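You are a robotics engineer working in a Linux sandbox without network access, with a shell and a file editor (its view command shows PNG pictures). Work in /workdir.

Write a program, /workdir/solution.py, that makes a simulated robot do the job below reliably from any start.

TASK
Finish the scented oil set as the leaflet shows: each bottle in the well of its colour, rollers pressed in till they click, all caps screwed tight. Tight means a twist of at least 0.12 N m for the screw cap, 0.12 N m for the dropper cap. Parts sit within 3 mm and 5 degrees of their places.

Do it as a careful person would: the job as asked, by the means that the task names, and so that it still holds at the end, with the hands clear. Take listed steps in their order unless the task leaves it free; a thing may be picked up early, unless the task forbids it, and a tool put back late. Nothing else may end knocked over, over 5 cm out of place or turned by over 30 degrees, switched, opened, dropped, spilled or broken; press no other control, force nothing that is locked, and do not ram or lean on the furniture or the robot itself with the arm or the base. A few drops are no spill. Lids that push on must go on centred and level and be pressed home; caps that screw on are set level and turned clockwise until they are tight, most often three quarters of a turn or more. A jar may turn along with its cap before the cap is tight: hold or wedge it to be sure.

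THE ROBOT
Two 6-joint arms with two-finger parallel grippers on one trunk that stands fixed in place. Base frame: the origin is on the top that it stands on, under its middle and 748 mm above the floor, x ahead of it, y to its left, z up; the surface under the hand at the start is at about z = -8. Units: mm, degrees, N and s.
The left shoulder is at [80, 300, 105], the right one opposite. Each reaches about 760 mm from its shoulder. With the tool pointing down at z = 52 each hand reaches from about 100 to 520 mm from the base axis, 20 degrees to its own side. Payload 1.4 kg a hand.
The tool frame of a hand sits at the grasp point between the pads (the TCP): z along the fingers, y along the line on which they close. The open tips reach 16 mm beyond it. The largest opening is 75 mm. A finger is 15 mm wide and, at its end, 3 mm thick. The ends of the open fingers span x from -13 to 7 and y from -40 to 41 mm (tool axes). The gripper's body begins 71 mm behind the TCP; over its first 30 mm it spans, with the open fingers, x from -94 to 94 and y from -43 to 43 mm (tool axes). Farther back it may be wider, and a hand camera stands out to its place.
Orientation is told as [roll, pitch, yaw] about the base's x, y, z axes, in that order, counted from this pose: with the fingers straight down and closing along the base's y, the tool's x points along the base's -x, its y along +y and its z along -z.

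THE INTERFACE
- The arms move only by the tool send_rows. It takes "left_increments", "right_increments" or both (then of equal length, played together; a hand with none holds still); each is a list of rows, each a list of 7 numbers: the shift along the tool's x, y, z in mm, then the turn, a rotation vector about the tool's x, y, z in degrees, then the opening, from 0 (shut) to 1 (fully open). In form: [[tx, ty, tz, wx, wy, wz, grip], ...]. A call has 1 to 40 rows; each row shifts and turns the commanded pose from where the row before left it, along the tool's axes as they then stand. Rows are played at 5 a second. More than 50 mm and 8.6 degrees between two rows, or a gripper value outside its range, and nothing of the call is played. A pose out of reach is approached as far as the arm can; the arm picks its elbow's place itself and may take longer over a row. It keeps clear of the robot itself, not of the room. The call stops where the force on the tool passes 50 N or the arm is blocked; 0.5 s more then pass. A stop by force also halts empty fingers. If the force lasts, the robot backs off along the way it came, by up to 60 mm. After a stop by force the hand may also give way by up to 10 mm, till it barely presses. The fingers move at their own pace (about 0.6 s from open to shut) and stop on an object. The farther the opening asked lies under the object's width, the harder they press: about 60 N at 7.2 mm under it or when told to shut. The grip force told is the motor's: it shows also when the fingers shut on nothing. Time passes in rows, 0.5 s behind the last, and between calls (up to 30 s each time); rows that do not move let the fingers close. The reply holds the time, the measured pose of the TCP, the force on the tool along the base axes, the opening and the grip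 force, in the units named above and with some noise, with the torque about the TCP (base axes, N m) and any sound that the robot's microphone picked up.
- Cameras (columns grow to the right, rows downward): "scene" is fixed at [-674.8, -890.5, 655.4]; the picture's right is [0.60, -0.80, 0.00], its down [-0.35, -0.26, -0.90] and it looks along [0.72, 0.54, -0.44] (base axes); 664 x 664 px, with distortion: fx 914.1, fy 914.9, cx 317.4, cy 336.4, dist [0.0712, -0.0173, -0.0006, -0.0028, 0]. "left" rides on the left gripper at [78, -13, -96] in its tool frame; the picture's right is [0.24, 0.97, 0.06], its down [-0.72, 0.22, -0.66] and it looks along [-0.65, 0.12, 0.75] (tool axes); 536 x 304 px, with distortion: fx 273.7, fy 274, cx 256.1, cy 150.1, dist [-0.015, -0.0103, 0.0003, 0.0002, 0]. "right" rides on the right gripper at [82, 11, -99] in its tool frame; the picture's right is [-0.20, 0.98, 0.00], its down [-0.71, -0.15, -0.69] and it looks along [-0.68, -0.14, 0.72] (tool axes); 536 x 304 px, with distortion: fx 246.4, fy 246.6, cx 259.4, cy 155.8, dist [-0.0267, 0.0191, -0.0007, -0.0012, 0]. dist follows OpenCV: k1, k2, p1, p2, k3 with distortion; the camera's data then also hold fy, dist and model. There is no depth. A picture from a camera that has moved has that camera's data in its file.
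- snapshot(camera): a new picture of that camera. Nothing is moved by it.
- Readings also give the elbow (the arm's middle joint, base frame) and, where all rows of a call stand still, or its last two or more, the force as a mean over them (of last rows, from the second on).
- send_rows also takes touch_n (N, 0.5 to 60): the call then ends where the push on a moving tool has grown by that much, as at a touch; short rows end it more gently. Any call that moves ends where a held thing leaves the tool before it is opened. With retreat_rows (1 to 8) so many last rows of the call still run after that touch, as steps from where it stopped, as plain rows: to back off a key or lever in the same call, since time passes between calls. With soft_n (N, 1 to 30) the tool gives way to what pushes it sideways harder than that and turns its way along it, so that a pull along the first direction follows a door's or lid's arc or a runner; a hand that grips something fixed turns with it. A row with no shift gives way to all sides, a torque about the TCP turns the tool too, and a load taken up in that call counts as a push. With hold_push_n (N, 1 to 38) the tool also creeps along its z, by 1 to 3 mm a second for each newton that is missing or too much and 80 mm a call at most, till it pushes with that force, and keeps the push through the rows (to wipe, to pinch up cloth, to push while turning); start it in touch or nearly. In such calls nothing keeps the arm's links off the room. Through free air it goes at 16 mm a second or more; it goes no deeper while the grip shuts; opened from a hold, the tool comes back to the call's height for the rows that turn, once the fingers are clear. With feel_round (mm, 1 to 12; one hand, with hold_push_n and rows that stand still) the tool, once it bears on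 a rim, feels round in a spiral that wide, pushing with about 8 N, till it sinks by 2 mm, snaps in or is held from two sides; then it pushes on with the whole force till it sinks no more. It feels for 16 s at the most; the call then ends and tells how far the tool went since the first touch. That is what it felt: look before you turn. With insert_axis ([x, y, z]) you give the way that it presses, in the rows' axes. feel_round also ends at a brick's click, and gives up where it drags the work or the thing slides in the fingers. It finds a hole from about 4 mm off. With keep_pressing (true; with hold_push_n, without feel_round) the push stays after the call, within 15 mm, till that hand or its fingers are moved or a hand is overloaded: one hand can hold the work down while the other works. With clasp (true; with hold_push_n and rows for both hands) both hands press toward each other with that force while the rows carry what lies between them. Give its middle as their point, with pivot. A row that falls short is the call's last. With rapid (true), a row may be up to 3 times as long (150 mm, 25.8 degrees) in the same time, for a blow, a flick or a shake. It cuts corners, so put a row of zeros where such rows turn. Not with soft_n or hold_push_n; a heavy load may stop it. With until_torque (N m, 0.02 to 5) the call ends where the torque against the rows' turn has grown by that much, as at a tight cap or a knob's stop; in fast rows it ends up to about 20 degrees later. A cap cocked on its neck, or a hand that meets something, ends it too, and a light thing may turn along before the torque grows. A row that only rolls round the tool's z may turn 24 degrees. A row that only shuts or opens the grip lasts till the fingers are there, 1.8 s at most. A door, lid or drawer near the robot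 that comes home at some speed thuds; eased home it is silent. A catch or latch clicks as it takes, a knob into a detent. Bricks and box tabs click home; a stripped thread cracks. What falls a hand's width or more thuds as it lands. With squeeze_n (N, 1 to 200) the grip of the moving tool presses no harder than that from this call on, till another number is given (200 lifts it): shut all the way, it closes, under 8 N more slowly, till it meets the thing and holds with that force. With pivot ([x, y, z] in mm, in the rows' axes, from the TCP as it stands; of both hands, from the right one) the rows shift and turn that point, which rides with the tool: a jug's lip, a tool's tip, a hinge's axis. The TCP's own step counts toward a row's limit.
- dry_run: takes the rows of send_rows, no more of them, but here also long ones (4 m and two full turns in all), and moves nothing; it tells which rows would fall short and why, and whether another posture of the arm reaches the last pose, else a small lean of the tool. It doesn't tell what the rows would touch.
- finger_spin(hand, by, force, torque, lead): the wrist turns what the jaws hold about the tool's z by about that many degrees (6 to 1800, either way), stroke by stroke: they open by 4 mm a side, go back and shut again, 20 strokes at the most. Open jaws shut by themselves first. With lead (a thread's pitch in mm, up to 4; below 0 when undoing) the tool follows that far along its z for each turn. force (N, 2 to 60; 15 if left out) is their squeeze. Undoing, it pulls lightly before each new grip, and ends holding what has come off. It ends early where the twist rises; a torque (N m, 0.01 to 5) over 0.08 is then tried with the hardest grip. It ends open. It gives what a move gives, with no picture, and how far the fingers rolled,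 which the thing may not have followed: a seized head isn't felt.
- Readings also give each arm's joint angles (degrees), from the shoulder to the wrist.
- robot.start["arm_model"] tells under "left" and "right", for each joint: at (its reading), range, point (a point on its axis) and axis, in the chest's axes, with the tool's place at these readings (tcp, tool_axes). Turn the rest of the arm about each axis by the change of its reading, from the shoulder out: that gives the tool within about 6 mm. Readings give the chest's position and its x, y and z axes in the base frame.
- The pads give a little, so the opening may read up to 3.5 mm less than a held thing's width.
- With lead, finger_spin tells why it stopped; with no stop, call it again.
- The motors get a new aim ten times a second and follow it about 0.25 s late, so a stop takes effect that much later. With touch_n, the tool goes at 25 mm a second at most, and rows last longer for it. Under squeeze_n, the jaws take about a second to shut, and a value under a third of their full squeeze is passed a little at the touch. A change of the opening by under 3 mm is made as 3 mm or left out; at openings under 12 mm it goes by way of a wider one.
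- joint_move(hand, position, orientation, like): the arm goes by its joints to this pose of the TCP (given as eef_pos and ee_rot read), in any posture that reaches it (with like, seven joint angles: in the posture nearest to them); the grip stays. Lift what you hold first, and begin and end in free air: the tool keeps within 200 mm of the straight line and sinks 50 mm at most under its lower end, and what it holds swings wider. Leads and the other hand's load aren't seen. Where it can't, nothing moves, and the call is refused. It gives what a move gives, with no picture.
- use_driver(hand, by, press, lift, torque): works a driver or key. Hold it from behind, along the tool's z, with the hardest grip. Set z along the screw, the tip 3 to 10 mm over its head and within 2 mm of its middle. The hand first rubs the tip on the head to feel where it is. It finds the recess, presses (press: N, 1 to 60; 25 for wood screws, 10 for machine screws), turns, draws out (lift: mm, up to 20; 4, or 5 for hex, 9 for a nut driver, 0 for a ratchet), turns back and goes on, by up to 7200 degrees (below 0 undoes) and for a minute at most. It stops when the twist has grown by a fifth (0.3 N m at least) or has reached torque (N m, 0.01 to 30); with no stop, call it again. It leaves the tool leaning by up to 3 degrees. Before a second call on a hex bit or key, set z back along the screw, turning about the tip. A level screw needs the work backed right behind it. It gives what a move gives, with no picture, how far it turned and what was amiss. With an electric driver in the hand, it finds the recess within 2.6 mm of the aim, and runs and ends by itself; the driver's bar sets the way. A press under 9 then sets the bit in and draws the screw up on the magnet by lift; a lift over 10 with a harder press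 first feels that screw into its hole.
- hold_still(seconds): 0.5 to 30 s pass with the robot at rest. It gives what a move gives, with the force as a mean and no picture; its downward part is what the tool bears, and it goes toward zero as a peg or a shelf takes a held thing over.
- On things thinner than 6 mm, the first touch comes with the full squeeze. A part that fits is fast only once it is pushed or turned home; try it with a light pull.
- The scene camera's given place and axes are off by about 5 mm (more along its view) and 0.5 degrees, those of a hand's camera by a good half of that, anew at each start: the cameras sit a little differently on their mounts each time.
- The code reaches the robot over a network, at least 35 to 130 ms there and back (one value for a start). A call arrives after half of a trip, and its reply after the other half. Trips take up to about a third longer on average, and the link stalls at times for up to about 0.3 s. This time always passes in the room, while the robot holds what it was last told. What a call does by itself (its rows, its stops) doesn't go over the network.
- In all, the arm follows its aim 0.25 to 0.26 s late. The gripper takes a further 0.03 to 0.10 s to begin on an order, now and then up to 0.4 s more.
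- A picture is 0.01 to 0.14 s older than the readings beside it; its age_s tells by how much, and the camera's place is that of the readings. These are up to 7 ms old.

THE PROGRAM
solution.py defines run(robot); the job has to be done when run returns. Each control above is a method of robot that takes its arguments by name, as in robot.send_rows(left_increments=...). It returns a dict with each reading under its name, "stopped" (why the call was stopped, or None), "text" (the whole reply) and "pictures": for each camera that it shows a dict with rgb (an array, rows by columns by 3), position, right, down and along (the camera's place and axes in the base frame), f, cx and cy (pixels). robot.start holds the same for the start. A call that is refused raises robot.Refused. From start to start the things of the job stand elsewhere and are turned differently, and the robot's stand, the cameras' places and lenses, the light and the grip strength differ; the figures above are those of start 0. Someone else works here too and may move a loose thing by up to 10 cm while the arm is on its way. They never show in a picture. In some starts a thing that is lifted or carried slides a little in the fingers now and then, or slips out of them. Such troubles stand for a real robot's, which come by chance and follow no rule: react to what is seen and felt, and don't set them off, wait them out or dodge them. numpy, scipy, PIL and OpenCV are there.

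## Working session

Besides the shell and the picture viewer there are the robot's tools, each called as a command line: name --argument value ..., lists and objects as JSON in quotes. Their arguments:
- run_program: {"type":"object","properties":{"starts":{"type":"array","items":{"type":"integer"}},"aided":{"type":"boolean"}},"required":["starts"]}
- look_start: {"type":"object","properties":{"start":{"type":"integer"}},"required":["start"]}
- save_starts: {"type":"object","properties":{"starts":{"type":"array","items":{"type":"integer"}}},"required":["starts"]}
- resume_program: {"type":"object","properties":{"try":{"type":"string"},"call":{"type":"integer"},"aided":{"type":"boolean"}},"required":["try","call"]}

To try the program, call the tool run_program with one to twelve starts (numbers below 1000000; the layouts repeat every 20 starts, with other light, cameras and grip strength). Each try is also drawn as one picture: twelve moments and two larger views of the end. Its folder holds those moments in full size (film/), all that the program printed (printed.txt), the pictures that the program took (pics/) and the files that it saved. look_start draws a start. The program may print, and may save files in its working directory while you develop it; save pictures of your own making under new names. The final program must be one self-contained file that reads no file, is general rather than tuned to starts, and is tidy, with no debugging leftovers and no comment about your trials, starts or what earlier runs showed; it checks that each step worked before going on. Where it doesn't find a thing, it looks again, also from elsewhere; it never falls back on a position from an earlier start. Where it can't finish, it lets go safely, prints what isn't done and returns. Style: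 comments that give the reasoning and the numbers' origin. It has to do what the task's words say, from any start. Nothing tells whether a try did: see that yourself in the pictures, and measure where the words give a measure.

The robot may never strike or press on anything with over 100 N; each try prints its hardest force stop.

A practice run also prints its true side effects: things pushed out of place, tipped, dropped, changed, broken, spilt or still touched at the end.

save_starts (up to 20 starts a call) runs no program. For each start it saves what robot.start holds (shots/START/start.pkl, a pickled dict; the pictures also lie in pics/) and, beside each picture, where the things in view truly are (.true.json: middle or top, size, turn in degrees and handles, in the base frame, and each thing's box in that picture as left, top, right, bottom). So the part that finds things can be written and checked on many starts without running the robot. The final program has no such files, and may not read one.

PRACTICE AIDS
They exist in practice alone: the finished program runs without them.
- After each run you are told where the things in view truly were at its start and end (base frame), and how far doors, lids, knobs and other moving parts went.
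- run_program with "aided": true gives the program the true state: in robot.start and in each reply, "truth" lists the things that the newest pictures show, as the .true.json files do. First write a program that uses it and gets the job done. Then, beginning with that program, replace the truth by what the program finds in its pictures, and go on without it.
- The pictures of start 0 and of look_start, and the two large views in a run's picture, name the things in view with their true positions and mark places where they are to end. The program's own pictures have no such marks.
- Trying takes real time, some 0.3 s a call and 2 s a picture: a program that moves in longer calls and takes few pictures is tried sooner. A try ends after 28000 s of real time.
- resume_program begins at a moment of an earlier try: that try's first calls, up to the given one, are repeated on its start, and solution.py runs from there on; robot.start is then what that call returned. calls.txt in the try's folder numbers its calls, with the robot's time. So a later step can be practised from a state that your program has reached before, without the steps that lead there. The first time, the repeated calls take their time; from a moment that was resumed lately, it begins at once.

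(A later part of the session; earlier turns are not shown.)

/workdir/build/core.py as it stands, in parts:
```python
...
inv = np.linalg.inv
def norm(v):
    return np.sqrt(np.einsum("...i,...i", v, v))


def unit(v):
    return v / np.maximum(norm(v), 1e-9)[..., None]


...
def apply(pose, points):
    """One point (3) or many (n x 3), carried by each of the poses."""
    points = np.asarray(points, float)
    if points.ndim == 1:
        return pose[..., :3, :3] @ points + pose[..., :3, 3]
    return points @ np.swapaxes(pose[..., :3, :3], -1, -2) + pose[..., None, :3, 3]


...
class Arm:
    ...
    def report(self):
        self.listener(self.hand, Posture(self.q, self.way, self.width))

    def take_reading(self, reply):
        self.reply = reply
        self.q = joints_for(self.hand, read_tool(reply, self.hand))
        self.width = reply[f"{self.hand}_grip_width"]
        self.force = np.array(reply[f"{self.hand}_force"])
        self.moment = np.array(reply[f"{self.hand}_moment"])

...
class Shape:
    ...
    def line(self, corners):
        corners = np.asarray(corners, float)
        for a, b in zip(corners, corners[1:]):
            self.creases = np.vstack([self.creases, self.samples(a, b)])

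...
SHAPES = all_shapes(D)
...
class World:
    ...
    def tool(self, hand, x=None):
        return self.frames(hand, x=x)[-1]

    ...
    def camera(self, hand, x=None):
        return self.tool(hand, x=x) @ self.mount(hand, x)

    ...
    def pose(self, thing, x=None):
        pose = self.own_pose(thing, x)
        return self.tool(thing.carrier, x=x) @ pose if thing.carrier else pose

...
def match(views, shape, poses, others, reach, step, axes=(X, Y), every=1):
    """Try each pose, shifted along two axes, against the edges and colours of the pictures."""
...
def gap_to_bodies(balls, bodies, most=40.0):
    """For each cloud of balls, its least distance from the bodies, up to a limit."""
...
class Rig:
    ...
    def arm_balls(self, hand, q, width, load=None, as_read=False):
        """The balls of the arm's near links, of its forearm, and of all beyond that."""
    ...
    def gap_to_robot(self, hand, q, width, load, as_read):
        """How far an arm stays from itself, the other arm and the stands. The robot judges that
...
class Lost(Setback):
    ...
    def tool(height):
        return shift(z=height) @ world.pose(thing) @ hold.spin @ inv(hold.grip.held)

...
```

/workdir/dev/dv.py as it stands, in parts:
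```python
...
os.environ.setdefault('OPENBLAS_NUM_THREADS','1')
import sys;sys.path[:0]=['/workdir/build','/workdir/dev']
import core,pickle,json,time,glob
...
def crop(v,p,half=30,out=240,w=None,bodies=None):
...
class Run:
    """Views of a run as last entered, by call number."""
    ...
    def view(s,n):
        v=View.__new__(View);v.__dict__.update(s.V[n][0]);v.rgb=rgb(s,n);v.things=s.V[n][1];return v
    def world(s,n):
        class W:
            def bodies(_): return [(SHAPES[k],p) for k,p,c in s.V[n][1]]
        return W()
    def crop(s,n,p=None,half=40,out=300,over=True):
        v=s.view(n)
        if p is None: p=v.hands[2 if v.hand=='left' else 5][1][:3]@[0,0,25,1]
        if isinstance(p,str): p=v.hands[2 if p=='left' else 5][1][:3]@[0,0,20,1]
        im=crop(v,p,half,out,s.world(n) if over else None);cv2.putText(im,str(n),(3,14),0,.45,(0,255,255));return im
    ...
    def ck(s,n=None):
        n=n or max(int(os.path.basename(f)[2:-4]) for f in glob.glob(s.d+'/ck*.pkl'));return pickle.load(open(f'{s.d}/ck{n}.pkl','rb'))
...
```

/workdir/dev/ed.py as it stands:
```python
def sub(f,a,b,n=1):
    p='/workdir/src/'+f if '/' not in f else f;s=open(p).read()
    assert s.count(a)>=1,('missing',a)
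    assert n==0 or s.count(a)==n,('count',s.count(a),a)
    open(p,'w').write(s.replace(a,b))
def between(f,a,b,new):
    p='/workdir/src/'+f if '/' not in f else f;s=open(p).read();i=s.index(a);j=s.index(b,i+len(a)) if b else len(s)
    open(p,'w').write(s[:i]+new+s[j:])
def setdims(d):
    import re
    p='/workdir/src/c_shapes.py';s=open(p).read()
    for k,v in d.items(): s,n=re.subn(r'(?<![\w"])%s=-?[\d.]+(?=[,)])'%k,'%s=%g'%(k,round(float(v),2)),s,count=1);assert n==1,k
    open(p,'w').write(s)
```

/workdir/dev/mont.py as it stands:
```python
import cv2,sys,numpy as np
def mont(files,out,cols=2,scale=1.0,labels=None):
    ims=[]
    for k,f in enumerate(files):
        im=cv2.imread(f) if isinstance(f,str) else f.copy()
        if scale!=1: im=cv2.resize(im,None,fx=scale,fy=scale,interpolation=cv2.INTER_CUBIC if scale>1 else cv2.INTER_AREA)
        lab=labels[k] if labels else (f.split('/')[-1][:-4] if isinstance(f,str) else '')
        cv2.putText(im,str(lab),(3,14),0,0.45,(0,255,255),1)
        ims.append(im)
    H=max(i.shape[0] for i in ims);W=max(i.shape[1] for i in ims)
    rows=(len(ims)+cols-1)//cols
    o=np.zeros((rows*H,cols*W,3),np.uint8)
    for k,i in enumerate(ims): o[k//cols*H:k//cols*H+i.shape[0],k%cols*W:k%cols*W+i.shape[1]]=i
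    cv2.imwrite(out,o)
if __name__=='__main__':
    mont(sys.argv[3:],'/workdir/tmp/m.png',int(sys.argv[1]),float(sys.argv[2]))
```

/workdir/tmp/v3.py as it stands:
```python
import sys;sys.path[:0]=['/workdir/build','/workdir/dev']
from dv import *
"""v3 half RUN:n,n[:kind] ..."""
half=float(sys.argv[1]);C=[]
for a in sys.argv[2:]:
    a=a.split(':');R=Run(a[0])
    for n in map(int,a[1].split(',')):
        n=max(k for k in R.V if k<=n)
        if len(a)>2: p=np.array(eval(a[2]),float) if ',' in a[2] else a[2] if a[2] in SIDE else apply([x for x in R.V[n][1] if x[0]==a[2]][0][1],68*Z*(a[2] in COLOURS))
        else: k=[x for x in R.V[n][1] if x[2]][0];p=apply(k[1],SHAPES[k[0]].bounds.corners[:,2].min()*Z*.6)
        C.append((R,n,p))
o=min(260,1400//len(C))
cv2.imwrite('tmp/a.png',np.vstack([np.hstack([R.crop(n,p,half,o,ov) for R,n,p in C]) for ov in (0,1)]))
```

run_program --starts '[0,16,1,4,7,8]' --aided true

```text
start 0: the program ran to its end; ended at 2264 s after 1472 calls; force stops 0; side effects: none; picture: runs/028_start0/film.png
truly, at the start (base frame, mm): lavender oil bottle middle [445.0, -69.0, 25.0], turned -160.0 degrees; rose oil bottle middle [180.0, -6.0, 25.0], turned -168.0 degrees; mint oil bottle middle [222.0, 9.0, 25.0], turned -88.0 degrees; marigold oil bottle middle [388.0, 117.0, 27.0], turned -35.0 degrees; screw cap middle [122.0, -543.0, 3.0], turned 76.0 degrees; roller insert middle [416.0, -208.0, -1.0], turned -83.0 degrees; screw cap middle [310.0, -224.0, 3.0], turned -91.0 degrees; roller insert middle [221.0, -379.0, -1.0], turned -42.0 degrees; screw cap middle [203.0, -531.0, 3.0], turned -143.0 degrees; dropper cap middle [335.0, -338.0, 4.0], turned -168.0 degrees; leaflet middle [561.0, -281.0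, 133.0], turned -109.0 degrees; camomile jar middle [712.0, 309.0, 67.0], turned -70.0 degrees; mint jar middle [559.0, -597.0, 67.0], turned -170.0 degrees
truly, at the end (base frame, mm): lavender oil bottle middle [298.0, -24.0, 31.0], turned -107.0 degrees; rose oil bottle middle [284.0, -80.0, 31.0], turned 166.0 degrees; mint oil bottle middle [269.0, -137.0, 31.0], turned -107.0 degrees; marigold oil bottle middle [254.0, -194.0, 33.0], turned -106.0 degrees; screw cap middle [298.0, -24.0, 67.0], turned -72.0 degrees; screw cap middle [284.0, -80.0, 67.0], turned -145.0 degrees; screw cap middle [269.0, -137.0, 67.0], turned -122.0 degrees; dropper cap middle [254.0, -194.0, 55.0], turned -157.0 degrees; lavender jar middle [423.0, -712.0, 62.0], turned -133.0 degrees; leaflet middle [561.0, -281.0, 133.0], turned -109.0 degrees; mint jar middle [559.0, -597.0, 67.0], turned -170.0 degrees
{} 1768

start 16: the program ran to its end; ended at 1892 s after 1257 calls; force stops 0; side effects: none; picture: runs/028_start16/film.png
truly, at the start (base frame, mm): lavender oil bottle middle [444.0, 139.0, 28.0], turned -35.0 degrees; rose oil bottle middle [359.0, 188.0, 28.0], turned 125.0 degrees; mint oil bottle middle [224.0, 187.0, 28.0], turned 140.0 degrees; marigold oil bottle middle [287.0, 456.0, 30.0], turned 176.0 degrees; roller insert middle [184.0, -178.0, 3.0], turned -177.0 degrees; screw cap middle [248.0, 13.0, 7.0], turned 164.0 degrees; roller insert middle [270.0, -130.0, 3.0], turned -95.0 degrees; screw cap middle [482.0, -59.0, 7.0], turned 17.0 degrees; roller insert middle [220.0, -46.0, 3.0], turned 179.0 degrees; screw cap middle [442.0, -14.0, 7.0], turned -83.0 degrees; dropper cap middle [162.0, -258.0, 8.0], turned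 58.0 degrees; mint jar middle [675.0, -242.0, 65.0], turned -36.0 degrees; leaflet middle [620.0, 102.0, 129.0], turned -88.0 degrees; lavender jar middle [754.0, -435.0, 64.0], turned -59.0 degrees; camomile jar middle [585.0, 643.0, 65.0], turned -59.0 degrees
truly, at the end (base frame, mm): mint oil bottle middle [302.0, 81.0, 34.0], turned 95.0 degrees; marigold oil bottle middle [308.0, 24.0, 36.0], turned -176.0 degrees; screw cap middle [302.0, 81.0, 70.0], turned 170.0 degrees; dropper cap middle [308.0, 24.0, 57.0], turned 116.0 degrees
{} 1511

start 1: the program ran to its end; ended at 1638 s after 1059 calls; force stops 0; side effects: none; picture: runs/028_start1/film.png
truly, at the start (base frame, mm): lavender oil bottle middle [395.0, 20.0, 26.0], turned -30.0 degrees; rose oil bottle middle [107.0, 36.0, 26.0], turned -64.0 degrees; mint oil bottle middle [203.0, 186.0, 26.0], turned 46.0 degrees; marigold oil bottle middle [219.0, 346.0, 28.0], turned 151.0 degrees; roller insert middle [298.0, -158.0, -1.0], turned 56.0 degrees; screw cap middle [25.0, -172.0, 3.0], turned -101.0 degrees; roller insert middle [153.0, 35.0, -1.0], turned 47.0 degrees; screw cap middle [270.0, -230.0, 3.0], turned -120.0 degrees; roller insert middle [390.0, -262.0, -1.0], turned -117.0 degrees; screw cap middle [403.0, -79.0, 3.0], turned 57.0 degrees; dropper cap middle [204.0, -115.0, 4.0], turned -150.0 degrees; mint jar middle [650.0, -415.0, 62.0], turned -107.0 degrees; leaflet middle [581.0, -50.0, 133.0], turned -98.0 degrees; camomile jar middle [681.0, 474.0, 62.0], turned -30.0 degrees; lavender jar middle [676.0, -553.0, 54.0], turned -94.0 degrees
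truly, at the end (base frame, mm): lavender oil bottle middle [319.0, 106.0, 32.0], turned -4.0 degrees; rose oil bottle middle [317.0, 45.0, 32.0], turned -3.0 degrees; mint oil bottle middle [314.0, -17.0, 32.0], turned 175.0 degrees; marigold oil bottle middle [311.0, -79.0, 34.0], turned -2.0 degrees; screw cap middle [25.0, -172.0, 3.0], turned -101.0 degrees; screw cap middle [314.0, -17.0, 71.0], turned -10.0 degrees; roller insert middle [317.0, 45.0, 70.0], turned 152.0 degrees; screw cap middle [319.0, 106.0, 71.0], turned -56.0 degrees; dropper cap middle [204.0, -115.0, 4.0], turned -150.0 degrees; mint jar middle [650.0, -415.0, 62.0], turned -107.0 degrees
cut
{'cap': ['rose'], 'dropper': ['marigold']} 1281

start 4: the program ran to its end; ended at 2332 s after 1422 calls; force stops 0; side effects: none; picture: runs/028_start4/film.png
truly, at the start (base frame, mm): lavender oil bottle middle [437.0, 23.0, 31.0], turned 21.0 degrees; rose oil bottle middle [342.0, 124.0, 31.0], turned 13.0 degrees; mint oil bottle middle [158.0, -18.0, 31.0], turned -41.0 degrees; marigold oil bottle middle [252.0, 286.0, 33.0], turned -78.0 degrees; roller insert middle [239.0, -41.0, 4.0], turned 31.0 degrees; screw cap middle [401.0, -280.0, 8.0], turned 154.0 degrees; roller insert middle [348.0, -115.0, 4.0], turned -98.0 degrees; screw cap middle [344.0, -206.0, 8.0], turned -59.0 degrees; roller insert middle [424.0, -212.0, 4.0], turned -165.0 degrees; screw cap middle [433.0, -144.0, 8.0], turned 144.0 degrees; dropper cap middle [401.0, -470.0, 9.0], turned -157.0 degrees; leaflet middle [598.0, -114.0, 119.0], turned -103.0 degrees; mint jar middle [630.0, -487.0, 72.0], turned -48.0 degrees; camomile jar middle [693.0, 372.0, 72.0], turned -21.0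 degrees; lavender jar middle [574.0, -637.0, 63.0], turned -45.0 degrees
truly, at the end (base frame, mm): screw cap middle [431.0, -367.0, 8.0], turned 170.0 degrees; screw cap middle [433.0, -144.0, 8.0], turned 144.0 degrees; dropper cap middle [401.0, -470.0, 9.0], turned -157.0 degrees; lavender jar middle [574.0, -637.0, 63.0], turned -45.0 degrees; mint jar middle [630.0, -487.0, 72.0], turned -48.0 degrees
cut
{'roller': ['rose'], 'cap': ['lavender', 'rose', 'mint'], 'dropper': ['marigold']} 1645

start 7: the program ran to its end; ended at 629 s after 375 calls; force stops 0; side effects: none; picture: runs/028_start7/film.png
truly, at the start (base frame, mm): lavender oil bottle middle [201.0, 226.0, 24.0], turned 56.0 degrees; rose oil bottle middle [234.0, 368.0, 24.0], turned 57.0 degrees; mint oil bottle middle [372.0, 203.0, 24.0], turned -36.0 degrees; marigold oil bottle middle [77.0, 425.0, 25.0], turned -99.0 degrees; screw cap middle [153.0, 161.0, 2.0], turned 155.0 degrees; roller insert middle [226.0, -253.0, -1.0], turned 71.0 degrees; roller insert middle [428.0, 65.0, -1.0], turned -92.0 degrees; screw cap middle [471.0, -238.0, 2.0], turned 98.0 degrees; dropper cap middle [132.0, 90.0, 3.0], turned -158.0 degrees; leaflet middle [623.0, 119.0, 131.0], turned -78.0 degrees; lavender jar middle [673.0, -317.0, 53.0], turned -35.0 degrees; mint jar middle [754.0, -205.0, 68.0], turned -59.0 degrees; camomile jar middle [550.0, 680.0, 68.0], turned -52.0 degrees
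truly, at the end (base frame, mm): lavender oil bottle middle [277.0, 241.0, 29.0], turned -170.0 degrees; marigold oil bottle middle [77.0, 425.0, 25.0], turned -99.0 degrees; screw cap middle [154.0, 164.0, 2.0], turned 66.0 degrees; roller insert middle [157.0, -301.0, -1.0], turned -109.0 degrees; roller insert middle [428.0, 65.0, -1.0], turned -92.0 degrees; screw cap middle [471.0, -238.0, 2.0], turned 98.0 degrees; dropper cap middle [132.0, 90.0, 3.0], turned -158.0 degrees; camomile jar middle [550.0, 680.0, 68.0], turned -52.0 degrees
cut
{'bottle': ['marigold'], 'roller': ['lavender', 'rose', 'mint'], 'cap': ['lavender', 'rose', 'mint'], 'dropper': ['marigold']} 462

start 8: the program ran to its end; ended at 1742 s after 1074 calls; force stops 0; side effects: scent mint roller is still touched; picture: runs/028_start8/film.png
truly, at the start (base frame, mm): lavender oil bottle middle [345.0, 114.0, 31.0], turned 124.0 degrees; rose oil bottle middle [223.0, 205.0, 31.0], turned 55.0 degrees; marigold oil bottle middle [340.0, 265.0, 33.0], turned 150.0 degrees; roller insert middle [354.0, 182.0, 6.0], turned -43.0 degrees; screw cap middle [518.0, -331.0, 10.0], turned -165.0 degrees; roller insert middle [388.0, -46.0, 6.0], turned -54.0 degrees; screw cap middle [430.0, -168.0, 10.0], turned -44.0 degrees; roller insert middle [401.0, -82.0, 6.0], turned -62.0 degrees; screw cap middle [479.0, -286.0, 10.0], turned 71.0 degrees; dropper cap middle [233.0, -318.0, 11.0], turned 120.0 degrees; leaflet middle [582.0, 49.0, 140.0], turned -80.0 degrees; camomile jar middle [525.0, 570.0, 73.0], turned -6.0 degrees; mint jar middle [716.0, -278.0, 73.0], turned -98.0 degrees; lavender jar middle [711.0, -460.0, 69.0], turned -13.0 degrees
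truly, at the end (base frame, mm): lavender oil bottle middle [272.0, 96.0, 37.0], turned -168.0 degrees; rose oil bottle middle [284.0, 42.0, 37.0], turned 103.0 degrees; mint oil bottle middle [297.0, -13.0, 37.0], turned -167.0 degrees; marigold oil bottle middle [308.0, -68.0, 39.0], turned 103.0 degrees; roller insert middle [272.0, 96.0, 71.0], turned -153.0 degrees; screw cap middle [518.0, -331.0, 10.0], turned -165.0 degrees; roller insert middle [284.0, 42.0, 71.0], turned -165.0 degrees; screw cap middle [430.0, -168.0, 10.0], turned -44.0 degrees; roller insert middle [297.0, -12.0, 149.0], turned 149.0 degrees; screw cap middle [479.0, -286.0, 10.0], turned 71.0 degrees; dropper cap middle [233.0, -318.0, 11.0], turned 120.0 degrees; leaflet middle [582.0, 49.0, 140.0], turned -80.0 degrees
cut
{'roller': ['mint'], 'cap': ['lavender', 'rose', 'mint'], 'dropper': ['marigold']} 1455
```

```bash
cd /workdir && dev/sm 028 | cut -c1-900; grep -c REJECT runs/028*/log.txt | tr '\n' ' '
```

```text
028_start0 192:min>min r0 m14 h-0.2 242:ros>ros r0 m13 h-0.1 288:lav>lav r-15 m13 h-0.2 340:mar>mar l-30 m12 taps1 h0.7 382:rol>lav r-58 m11 h-0.0 464:rol>spare r180 m7 506:rol>min l-72 m12 h0.2 583:rol>spare r180 m3 628:rol>spare r90 m9 678:rol>ros l-72 m12 h0.0 769:cap>lav r-58 m10 h-1.4 h-6.9 928:cap>min r58 m9 h-1.0 h-6.7 1071:cap>spare r90 m8 1109:cap>ros l-72 m10 h-1.1 h-6.0 1257:dro>spare r-90 m8 1296:dro>mar r-58 m12 h-2.0 h-7.2
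028_start1 194:lav>lav l-15 m13 h-0.3 243:min>min l0 m13 h3.0 288:!bottle (mint) hasn't gone down 288:min>min r-15 m12 taps1 h-0.4 337:ros>ros l-15 m13 h-0.6 383:mar>mar l-15 m12 h1.0 429:rol>min r64 m11 h-0.2 509:rol>spare l105 m8 548:rol>lav l52 m11 h-0.4 622:rol>ros r72 m7 638:!roller isn't where 651:rol>ros r72 m7 h-0.1 741:cap>ros r-64 m10 h0.2 h-6.7 899:cap>lav l46 m10 h0.6 h-6.6 1059:!no grip on cap
028_start16 188:ros>ros l0 m14 h-0.3 235:mar>mar l0 m13 h0.5 282:lav>lav l-15 m13 h-0.5 327:min>min l0 m13 h-0.4 375:rol>lav r-72 m12 h0.0 445:rol>ros r-72 m11 h0.1 523:rol>spare r-90 m9 567:rol>min r-72 m11 h-1.1 628:cap>min r-72 m12 h-0.2 h-6.1 782:cap>ros l52 m10 h-0.5 h-6.2 939:cap>lav l52 m9 h-0.5 h-6.5 1093:dro>mar l46 m9 h-1.5 h-8.3
028_start4 214:min>min r0 m14 h-0.7 261:lav>lav l-15 m13 h-0.2 311:ros>ros l-15 m13 h-0.3 353:mar>mar r-46 m12 h0.2 410:rol>spare r-105 m9 542:rol>ros l64 m11 604:!roller doesn't go in taps22 774:rol>ros l58 m11 h0.1 857:rol>ros r46 m10 864:!right hand has met something 1041:rol>lav r46 m8 1049:!right hand has met something 1178:rol>ros r46 m7 taps2 h-0.3 1288:rol>spare r180 m7 1293:!roller isn't where 1422:!no roller found
028_start7 204:ros>ros l0 m14 h-0.1 253:min>min l0 m13 h-2.2 308:lav>lav l0 m13 h-0.3 352:mar>mar l15 m8 359:!left stopped: left hand 375:!no grip on marigold
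028_start8 194:min>min r0 m14 h-0.1 240:lav>lav l0 m13 h-0.1 284:mar>mar l-15 m13 h0.9 331:ros>ros l0 m13 h-0.2 377:rol>ros l58 m11 h-0.1 461:rol>ros r64 m11 529:!roller doesn't go in taps22 693:rol>min r-64 m11 h0.0 781:rol>min r64 m10 843:!roller doesn't go in taps22 1002:rol>min r58 m10 1070:!roller doesn't go in taps22
runs/028_start0/log.txt:2 runs/028_start1/log.txt:0 runs/028_start16/log.txt:0 runs/028_start4/log.txt:0 runs/028_start7/log.txt:0 runs/028_start8/log.txt:0 
```

```bash
cd /workdir && dev/lg 028_start8 461 535 "inhand|down|REJ|track|deliv|settle|lower|rock|SETB" | awk '$1>474' | cut -c1-80 | head -50; python3 tmp/v3.py 28 028_start8:477,479,481,490,491,495,812
```

```text
480 inhand .36 .36 [.75 -.75 -3.]
480 right roller [.48 .5 .92] 52 1 [.02 -.07 .49 .06 1. 0.]
480 left roller [.26 .3 .72] 61 6 [.6 .2 .82 .17 -.98 .01]
480 left roller [.52 .58 .81] 29 1 [-.04 .08 -.14 .26 -.09 -0.]
480 left roller [.38 .4 .91] 46 1 [.06 .05 .04 .03 -.05 -.01]
482 deliver [('rose', 5), ('mint', 5)]
488 left rose [.24 .44 .31] 124 0 [0. -0. 0. 0. 0. -0.]
488 right rose [.39 .46 .72] 42 11 [-.36 .58 -.01 -.17 -.11 -.77]
488 inhand .38 .38 [-.75 1.5 -0.]
488 left roller [.36 .41 .8] 13 0 [-0. 0. -0. 0. 0. -0.]
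488 right roller [.41 .45 .82] 54 0 [-.02 -.01 .01 -.04 .08 -0.]
489 settle 1 [-1.13 -.11 1.02 .08 -.18 -.13]
490 left rose [.27 .36 .56] 111 24 [-.18 -.41 .11 .1 -.1 -1.81]
490 left roller [.38 .42 .8] 23 0 [-.04 -0. -.07 0. -.04 -.01]
491 settle 1 [.02 -.93 -.99 -.15 .55 -.26]
492 left rose [.28 .45 .39] 116 2 [-.04 0. -.01 -0. .06 -.38]
492 left roller [.34 .38 .8] 21 0 [0. -.01 .02 -.01 .04 0.]
495 settle 3 [.27 -.03 -1.22 -.32 .34 -.26]
496 lower 10.27 9.64 [.84 .24 .19 .27 -.31] 
497 lower 9.07 8.99 [.55 -.95 -.35 .48 -.25] 
498 lower 7.87 8.63 [.44 -1.02 -.03 .9 -.32] 
499 lower 7.87 8.85 [.33 -.73 0. .99 -.33] 
500 lower 6.67 5.0 [.4 .33 .02 1.11 -.05] 
501 lower 5.47 6.02 [.14 -.81 .45 1.27 -.33] 
502 lower 5.47 5.37 [.17 1.06 .47 1.3 -.14] 
503 lower 4.27 5.41 [.42 -.51 .06 1.32 -.15] 
504 lower 3.07 5.08 [-.55 -.55 .19 1.04 -.16] 
505 lower 1.87 4.17 [-1.38 .2 -.01 1.1 .11] 
506 lower .67 4.36 [-1.49 -.21 -.05 1.12 .12] 
507 lower -.53 3.94 [-1.48 -.88 -.04 1.01 -.04] 
529 SETBACK the roller doesn't go in
```

View /workdir/tmp/a.png

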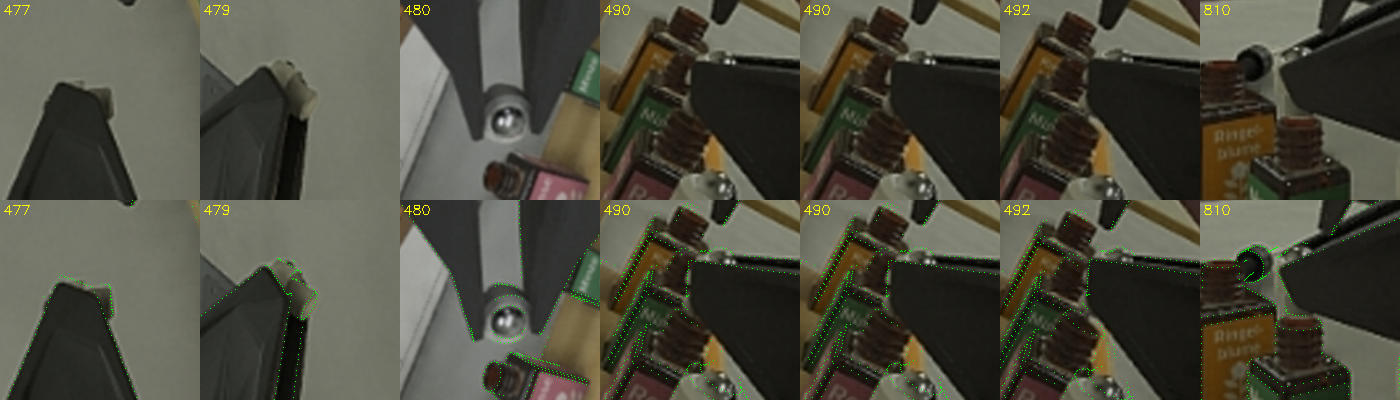

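```bash
cd /workdir && dev/tr 028_start4 roller 380; dev/lg 028_start4 410 545 "plan|confirm|down|deliv|SETB" | cut -c1-90 | head -30;  dev/lg 028_start4 857 866 | cut -c1-90; python3 tmp/v3.py 45 028_start4:860,862:right 028_start4:1046:right 028_start4:1293:right
```

```text
4-1187x372 [239,-41,4] t90; 4-1420x455 [348,-115,4] t90; 4-418x133 [424,-212,4] t90; 424-424x1 [173,56,17] t90; 427-429x2 [176,57,8] t86; 452-550x45 [175,57,4] t90; 558-726x16 [227,10,115] t75; 570-571x2 [300,-25,93] t1; 575-575x1 [301,-26,85] t1; 622-1207x4 [303,37,93] t1; 625-1210x2 [302,38,87] t1; 678-804x4 [298,-85,93] t5; 681-806x2 [298,-86,84] t5; 731-731x1 [446,181,17] t93; 734-734x1 [448,181,8] t93; 768-785x6 [449,186,4] t90; 791-796x4 [236,11,114] t76; 828-1420x234 [298,-87,76] t0; 1194-1199x4 [188,29,114] t67; 1239-1420x76 [303,35,76] t0
410 plan roller [423. -213. 7.] 8.95 right lean -105 slack 11 w 15 5.62 5.58 1 [172. 56.]
421 deliver 0 [172. 56.]
445 down roller -.17
516 confirm roller [168. 60. 8.] [.41 0. 0.] 0 [2. -2. 0.] 110
518 confirm roller [168. 60. 8.] [.77 0. 0.] 0 [2. 2. 0.] 120
520 confirm roller [168. 60. 8.] [.35 0. 0.] 0 [-1. 0. 0.] 130
522 confirm roller [169. 61. 8.] [.07 0. 0.] 0 [13. -4. -0.] 90
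536 confirm roller [233. -42. 8.] [.46 0. 0.] 0 [3. 0. 0.] -80
538 confirm roller [233. -42. 8.] [.38 0. 0.] 0 [-1. 2. 0.] -20
540 confirm roller [233. -42. 8.] [.63 0. 0.] 0 [-1. 1. 0.] -150
542 plan roller [170. 60. 8.] 11.12 left lean 64 slack 11 w 15 5.75 5.54 6 rose
857 plan roller [232. -41. 8.] 9.54 right lean 46 slack 11 w 15 4.29 5.69 2 rose
860 right roller [.52 .53 .97] 122 0 [-.02 .9 -.42 -1.13 0. 0.]
862 right roller [.48 .49 .96] 118 1 [-.07 -.21 .39 .94 -0. -0.]
863 settle 1 [.69 .26 1.41 .08 -.42 -.08]
864 PRINT Setback: the right hand has met something
864 SETBACK the right hand has met something
```

View /workdir/tmp/a.png

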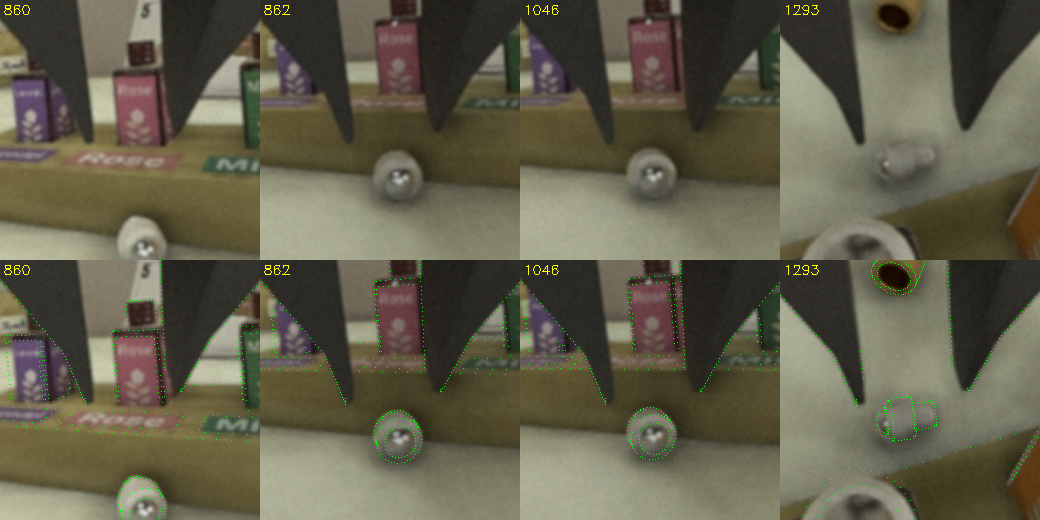

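```bash
cd /workdir && dev/lg 028_start4 1288 1422 "track|again|confirm" | cut -c1-70 | head -24; dev/lg 028_start4 100 214 "confirm roller" | cut -c1-70; cat > tmp/h3.py <<'E'
import sys;sys.path[:0]=['/workdir/build','/workdir/dev']
from dv import *
R=Run(sys.argv[1]);rig=R.ck(int(sys.argv[2])).rig;h=sys.argv[3]
for n in eval(sys.argv[4]):
    r=R.R[n][2]
    for k,a in rig.arms.items(): a.take_reading(r);a.report()
    a=rig.arms[h];T=rig.world.tool(h);B=np.concatenate(rig.arm_balls(h,a.q,a.width)[1:]);g=gap_to_bodies(B[:,None],rig.world.bodies());t=B[:,2]-B[:,3]
    F,M=T[:3,:3].T@a.force,T[:3,:3].T@a.moment
    print(n,'q',a.q.round(),'F',a.force,'line(tool)',(np.cross(F,M)/(F@F)*1000).round(),unit(F),'| body',g.min().round(1),apply(inv(T),B[g.argmin(),:3]).round(),B[g.argmin()].round(),'table',t.min().round(1),apply(inv(T),B[t.argmin(),:3]).round(),'cam',rig.world.camera(h)[:3,3].round(),'robot',[rig.gap_to_robot(h,a.q[None],a.width,None,x).round() for x in (0,1)],[l for l in r['text'].splitlines() if 'reach' in l][:1])
E
python3 tmp/h3.py 028_start4 857 right "[864,1049]"; python3 tmp/h3.py 028_start7 352 left "[359]"
```

```text
1291 right roller [.25 .25 .97] 128 0 [0. 0. 0. 0. 0. -0.]
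1291 again .55 [1.11 .09 0.]
1293 right roller [.17 .18 .97] 124 0 [0. 0. 0. 0. 0. -0.]
1293 again .41 [.79 1.42 0.]
1293 right roller [.16 .16 .97] 125 0 [0. 0. 0. -0. 0. 0.]
1300 confirm roller [345. -111. 8.] [.29 0. 0.] 0 [2. -2. -1.] 70
1302 confirm roller [345. -111. 8.] [.28 0. 0.] 0 [2. -2. -1.] 60
1304 confirm roller [345. -111. 8.] [.42 0. 0.] 0 [-2. -1. -1.] 70
1306 confirm roller [345. -111. 8.] [.22 0. 0.] 0 [-1. -2. -1.] 80
1308 confirm roller [345. -111. 8.] [.34 0. 0.] 0 [-2. -1. -1.] 80
1320 confirm roller [346. -111. 7.] [.31 0. 0.] 0 [-1. -1. 0.] 70
1322 confirm roller [346. -111. 7.] [.23 0. 0.] 0 [-1. -2. 0.] 70
1324 confirm roller [346. -111. 7.] [.4 0. 0.] 0 [-4. -1. 0.] 80
1326 confirm roller [346. -111. 7.] [.26 0. 0.] 0 [-2. -5. 0.] -40
1328 confirm roller [346. -111. 7.] [.37 0. 0.] 0 [-4. -1. 0.] 80
1330 confirm roller [551. -679. 7.] [.16 0. 0.] 0 [13. 2. 0.] -70
1332 confirm roller [551. -679. 7.] [.16 0. 0.] 0 [3. -12. 0.] 180
1334 confirm roller [582. -721. 7.] [.19 0. 0.] 0 [-10. -7. 0.] -90
1336 confirm roller [582. -721. 7.] [.1 0. 0.] 0 [13. 4. 0.] 0
1402 confirm roller [343. -112. 7.] [.33 0. 0.] 0 [2. 1. 0.] 70
1404 confirm roller [343. -112. 7.] [.24 0. 0.] 0 [3. 0. 0.] 60
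1406 confirm roller [343. -112. 7.] [.45 0. 0.] 0 [-2. 0. 0.] 80
1408 confirm roller [343. -112. 7.] [.25 0. 0.] 0 [2. -3. 0.] -40
1410 confirm roller [343. -112. 7.] [.33 0. 0.] 0 [0. 0. 0.] 80
186 confirm roller [233. -41. 8.] [.41 0. 0.] 0 [2. 0. 0.] -140
188 confirm roller [233. -41. 8.] [.37 0. 0.] 0 [2. -3. 0.] -90
190 confirm roller [233. -41. 8.] [.13 0. 0.] 0 [-8. 13. 0.] -110
192 confirm roller [233. -41. 8.] [.36 0. 0.] 0 [-1. -2. 0.] -70
194 confirm roller [233. -41. 8.] [.33 0. 0.] 0 [2. 3. 0.] 60
196 confirm roller [346. -112. 8.] [.18 0. 0.] 0 [-12. -8. -0.] -80
198 confirm roller [346. -112. 8.] [.18 0. 0.] 0 [-10. 12. -0.] 80
200 confirm roller [420. -211. 8.] [.51 0. 0.] 0 [1. 0. -0.] 10
202 confirm roller [420. -211. 8.] [.48 0. 0.] 0 [1. 0. -0.] 20
204 confirm roller [420. -211. 8.] [.46 0. 0.] 0 [-4. -3. -0.] -110
206 confirm roller [542. -649. 8.] [.32 0. 0.] 0 [4. -10. -0.] 180
208 confirm roller [542. -649. 8.] [.18 0. 0.] 0 [4. 8. -0.] -10
210 confirm roller [542. -649. 8.] [.16 0. 0.] 0 [-2. 13. -0.] 110
212 confirm roller [735. -559. 8.] [.15 0. 0.] 0 [1. 13. -0.] 160
359 q [ 47. -27. 141.  71.  74.  63.] F [0.7 2.4 2. ] line(tool) [ -7. -17. -21.] [ 0.06  0.77 -0.63] | body 8.9 [ -2. -22.  14.] [ 63. 400.  64.   2.] table 62.2 [-2. 22. 14.] cam [  9. 421. 197.] robot [array([10.]), array([4.])] ["left hand out of reach, approached as far as the arm can: row 4 (row 4: the arm would meet the robot's body; short by 4.0 mm and 0.0 degrees)"]Traceback (most recent call last):
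  File "/workdir/tmp/h3.py", line 3, in <module>
    R=Run(sys.argv[1]);rig=R.ck(int(sys.argv[2])).rig;h=sys.argv[3]
                           ~~~~^^^^^^^^^^^^^^^^^^
  File "/workdir/dev/dv.py", line 113, in ck
    n=n or max(int(os.path.basename(f)[2:-4]) for f in glob.glob(s.d+'/ck*.pkl'));return pickle.load(open(f'{s.d}/ck{n}.pkl','rb'))
                                                                                                     ~~~~^^^^^^^^^^^^^^^^^^^^^^^^^
FileNotFoundError: [Errno 2] No such file or directory: '/workdir/runs/028_start4/ck857.pkl'
```

```bash
cd /workdir && python3 - <<'E'
import sys;sys.path[:0]=['/workdir/dev']
from ed import *
sub('/workdir/dev/dv.py',"n=n or max(int(os.path.basename(f)[2:-4]) for f in glob.glob(s.d+'/ck*.pkl'))","n=max(k for f in glob.glob(s.d+'/ck*.pkl') if (k:=int(os.path.basename(f)[2:-4]))<=(n or 1e9))")
E
python3 tmp/h3.py 028_start4 857 right "[864,1049]"; python3 - <<'E'
import sys;sys.path[:0]=['/workdir/build','/workdir/dev']
from dv import *
R=Run('028_start4')
rows=[[R.crop(n,np.array(p,float),30,200,0) for n in ns] for p,ns in (((233,-41,8),(186,188,190,192,194,536,538)),((345,-112,8),(196,198,1300,1302,1304,1306,1326)))]
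cv2.imwrite('tmp/a.png',np.vstack([np.hstack(r) for r in rows]))
E
```

```text
864 q [ 66. -11. 145.   6. 114.  27.] F [-8.9 -6.4 14.2] line(tool) [ -8. -21.   3.] [-0.13 -0.07 -0.99] | body 3.2 [ -2. -15.  14.] [244. -52.  23.   2.] table 16.1 [ 6. 15. 14.] cam [113. -87.  50.] robot [array([42.]), array([24.])] []
1049 q [ 65. -12. 146.   5. 111.  23.] F [-11.1  -7.7  18.5] line(tool) [ -5. -20.   1.] [-0.15 -0.01 -0.99] | body 2.1 [ -2. -15.  14.] [245. -50.  24.   2.] table 17.2 [ 6. 15. 14.] cam [117. -94.  52.] robot [array([49.]), array([31.])] []
```

View /workdir/tmp/a.png

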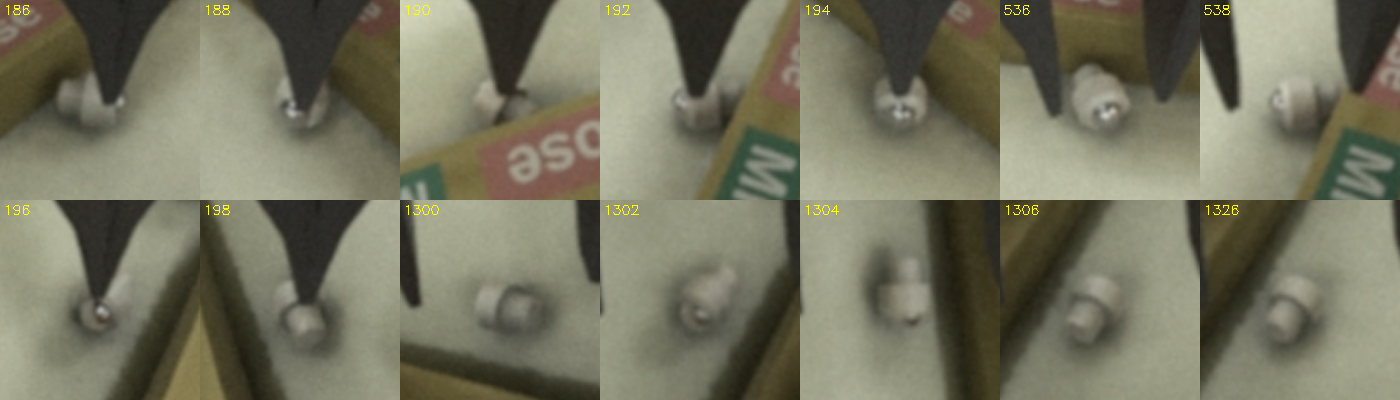

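```bash
cd /workdir && ls -d runs/*/views.pkl | cut -d/ -f2 | tr '\n' ' '; cat > dev/rollset.py <<'E'
"""Collects confirm sequences of rollers: (run, views, bodies, point, truth or None, scale)"""
import sys,re;sys.path[:0]=['/workdir/build','/workdir/dev']
from dv import *
out=[]
for d in sys.argv[1:]:
  for f in sorted(glob.glob(f'runs/{d}*/views.pkl')):
    R=Run(os.path.dirname(os.path.abspath(f)));seqs={}
    for l in R.log:
        w=re.sub(r'[\[\]]',' ',l).split()
        if w[1:3]==['confirm','roller']:
            n,p=int(w[0]),tuple(map(float,w[3:6]))
            if not seqs or list(seqs)[-1][1]!=p or n-seqs[list(seqs)[-1]][-1]>6: seqs[n,p]=[]
            seqs[list(seqs)[-1]].append(n)
    for (n,p),ns in seqs.items():
        T=[t for k in ns for t in R.R[k][2].get('truth') or [] if 'roller' in t['name'] and norm(np.subtract(t['centre'],p)[:2])<22]
        B=[(k,P) for k,P,c in R.V[ns[-1]][1] if not(k=='roller' and norm(P[:3,3]-p)<25)]
        out.append((R.d[14:],ns,[R.view(k) for k in ns],B,np.array(p),T[0] if T else None,norm(B[0][1][:3,0])))
pickle.dump(out,open('cache/rollset.pkl','wb'));print(len(out),sum(o[5] is not None for o in out),out[0][5])
E
python3 dev/rollset.py 02; python3 - <<'E'
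import sys;sys.path[:0]=['/workdir/build','/workdir/dev']
from dv import *
R=Run('028_start4')
for n in (860,862,1046,1291,1293):
    v=R.view(n);B=[(SHAPES[k],p) for k,p,c in v.things];o=[]
    for i,(k,p,c) in enumerate(v.things):
        f=match([v],SHAPES[k],p[None],B[:i]+B[i+1:],6,.75,v.pose[:3,:2].T)
        if f.count>15:o.append(f'{k[:4]} {f.score:.2f} {f.count:.0f} {(f.pose-p)[:3,3].round()}')
    print(n,*o)
E
```

```text
013_start0 013_start10 013_start3 013_start9 014_start0 014_start10 014_start13 014_start16 014_start18 014_start3 014_start5 014_start9 015_start0 015_start10 015_start3 018_start10 019_start10 020_start10 021_start10 022_start0 022_start16 022_start3 022_start5 026_start0 026_start16 026_start3 026_start5 027_start3 028_start0 028_start1 028_start16 028_start4 028_start7 028_start8 333 111 {'name': 'roller insert', 'centre': [221.0, -379.0, -1.0], 'size': [15.0, 15.0, 20.0], 'yaw': -42.0, 'tilt': 90, 'foot_top_z': [-8.0, 7.0]}
860 rack 0.46 198 [ 1. -1. -0.] lave 0.37 87 [ 1. -3. -3.] rose 0.40 98 [0. 0. 0.] mint 0.30 110 [ 0. -1. -3.] mari 0.43 169 [ 0. -1.  1.] cap 0.40 110 [ 0. -1. -1.] cap 0.49 23 [ 0. -1. -0.] roll 0.54 125 [0. 0. 0.]
862 rack 0.48 157 [ 1. -1. -0.] lave 0.37 23 [ 1. -2.  4.] rose 0.35 56 [0. 0. 0.] mint 0.38 85 [ 0. -1. -2.] mari 0.42 144 [ 0. -1. -2.] cap 0.51 62 [ 1. -1. -0.] roll 0.48 117 [0. 0. 0.]
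1046 rack 0.50 159 [ 0. -1. -1.] lave 0.37 32 [ 1. -2.  4.] rose 0.40 95 [0. 0. 0.] mint 0.39 76 [ 0. -1. -2.] mari 0.43 142 [ 0. -1. -2.] cap 0.49 58 [ 0. -1. -1.] cap 0.45 18 [ 1. -3. -0.] roll 0.47 118 [0. 0. 0.]
1291 rack 0.46 19 [-1. -6.  2.] hold 0.65 124 [0. 0. 0.] mari 0.39 123 [ 0.  2. -1.] cap 0.45 150 [-0.  0. -1.] cap 0.42 98 [0. 0. 0.] drop 0.46 93 [ 1.  1. -0.] roll 0.44 36 [-0.  0. -1.] roll 0.25 128 [2. 0. 2.]
1293 hold 0.69 108 [0. 0. 0.] mari 0.35 135 [0. 0. 0.] cap 0.41 122 [-0.  1. -1.] cap 0.41 83 [0. 0. 0.] drop 0.52 75 [ 1.  2. -0.] roll 0.33 45 [-1.  0. -1.] roll 0.17 126 [2. 0. 2.]
```

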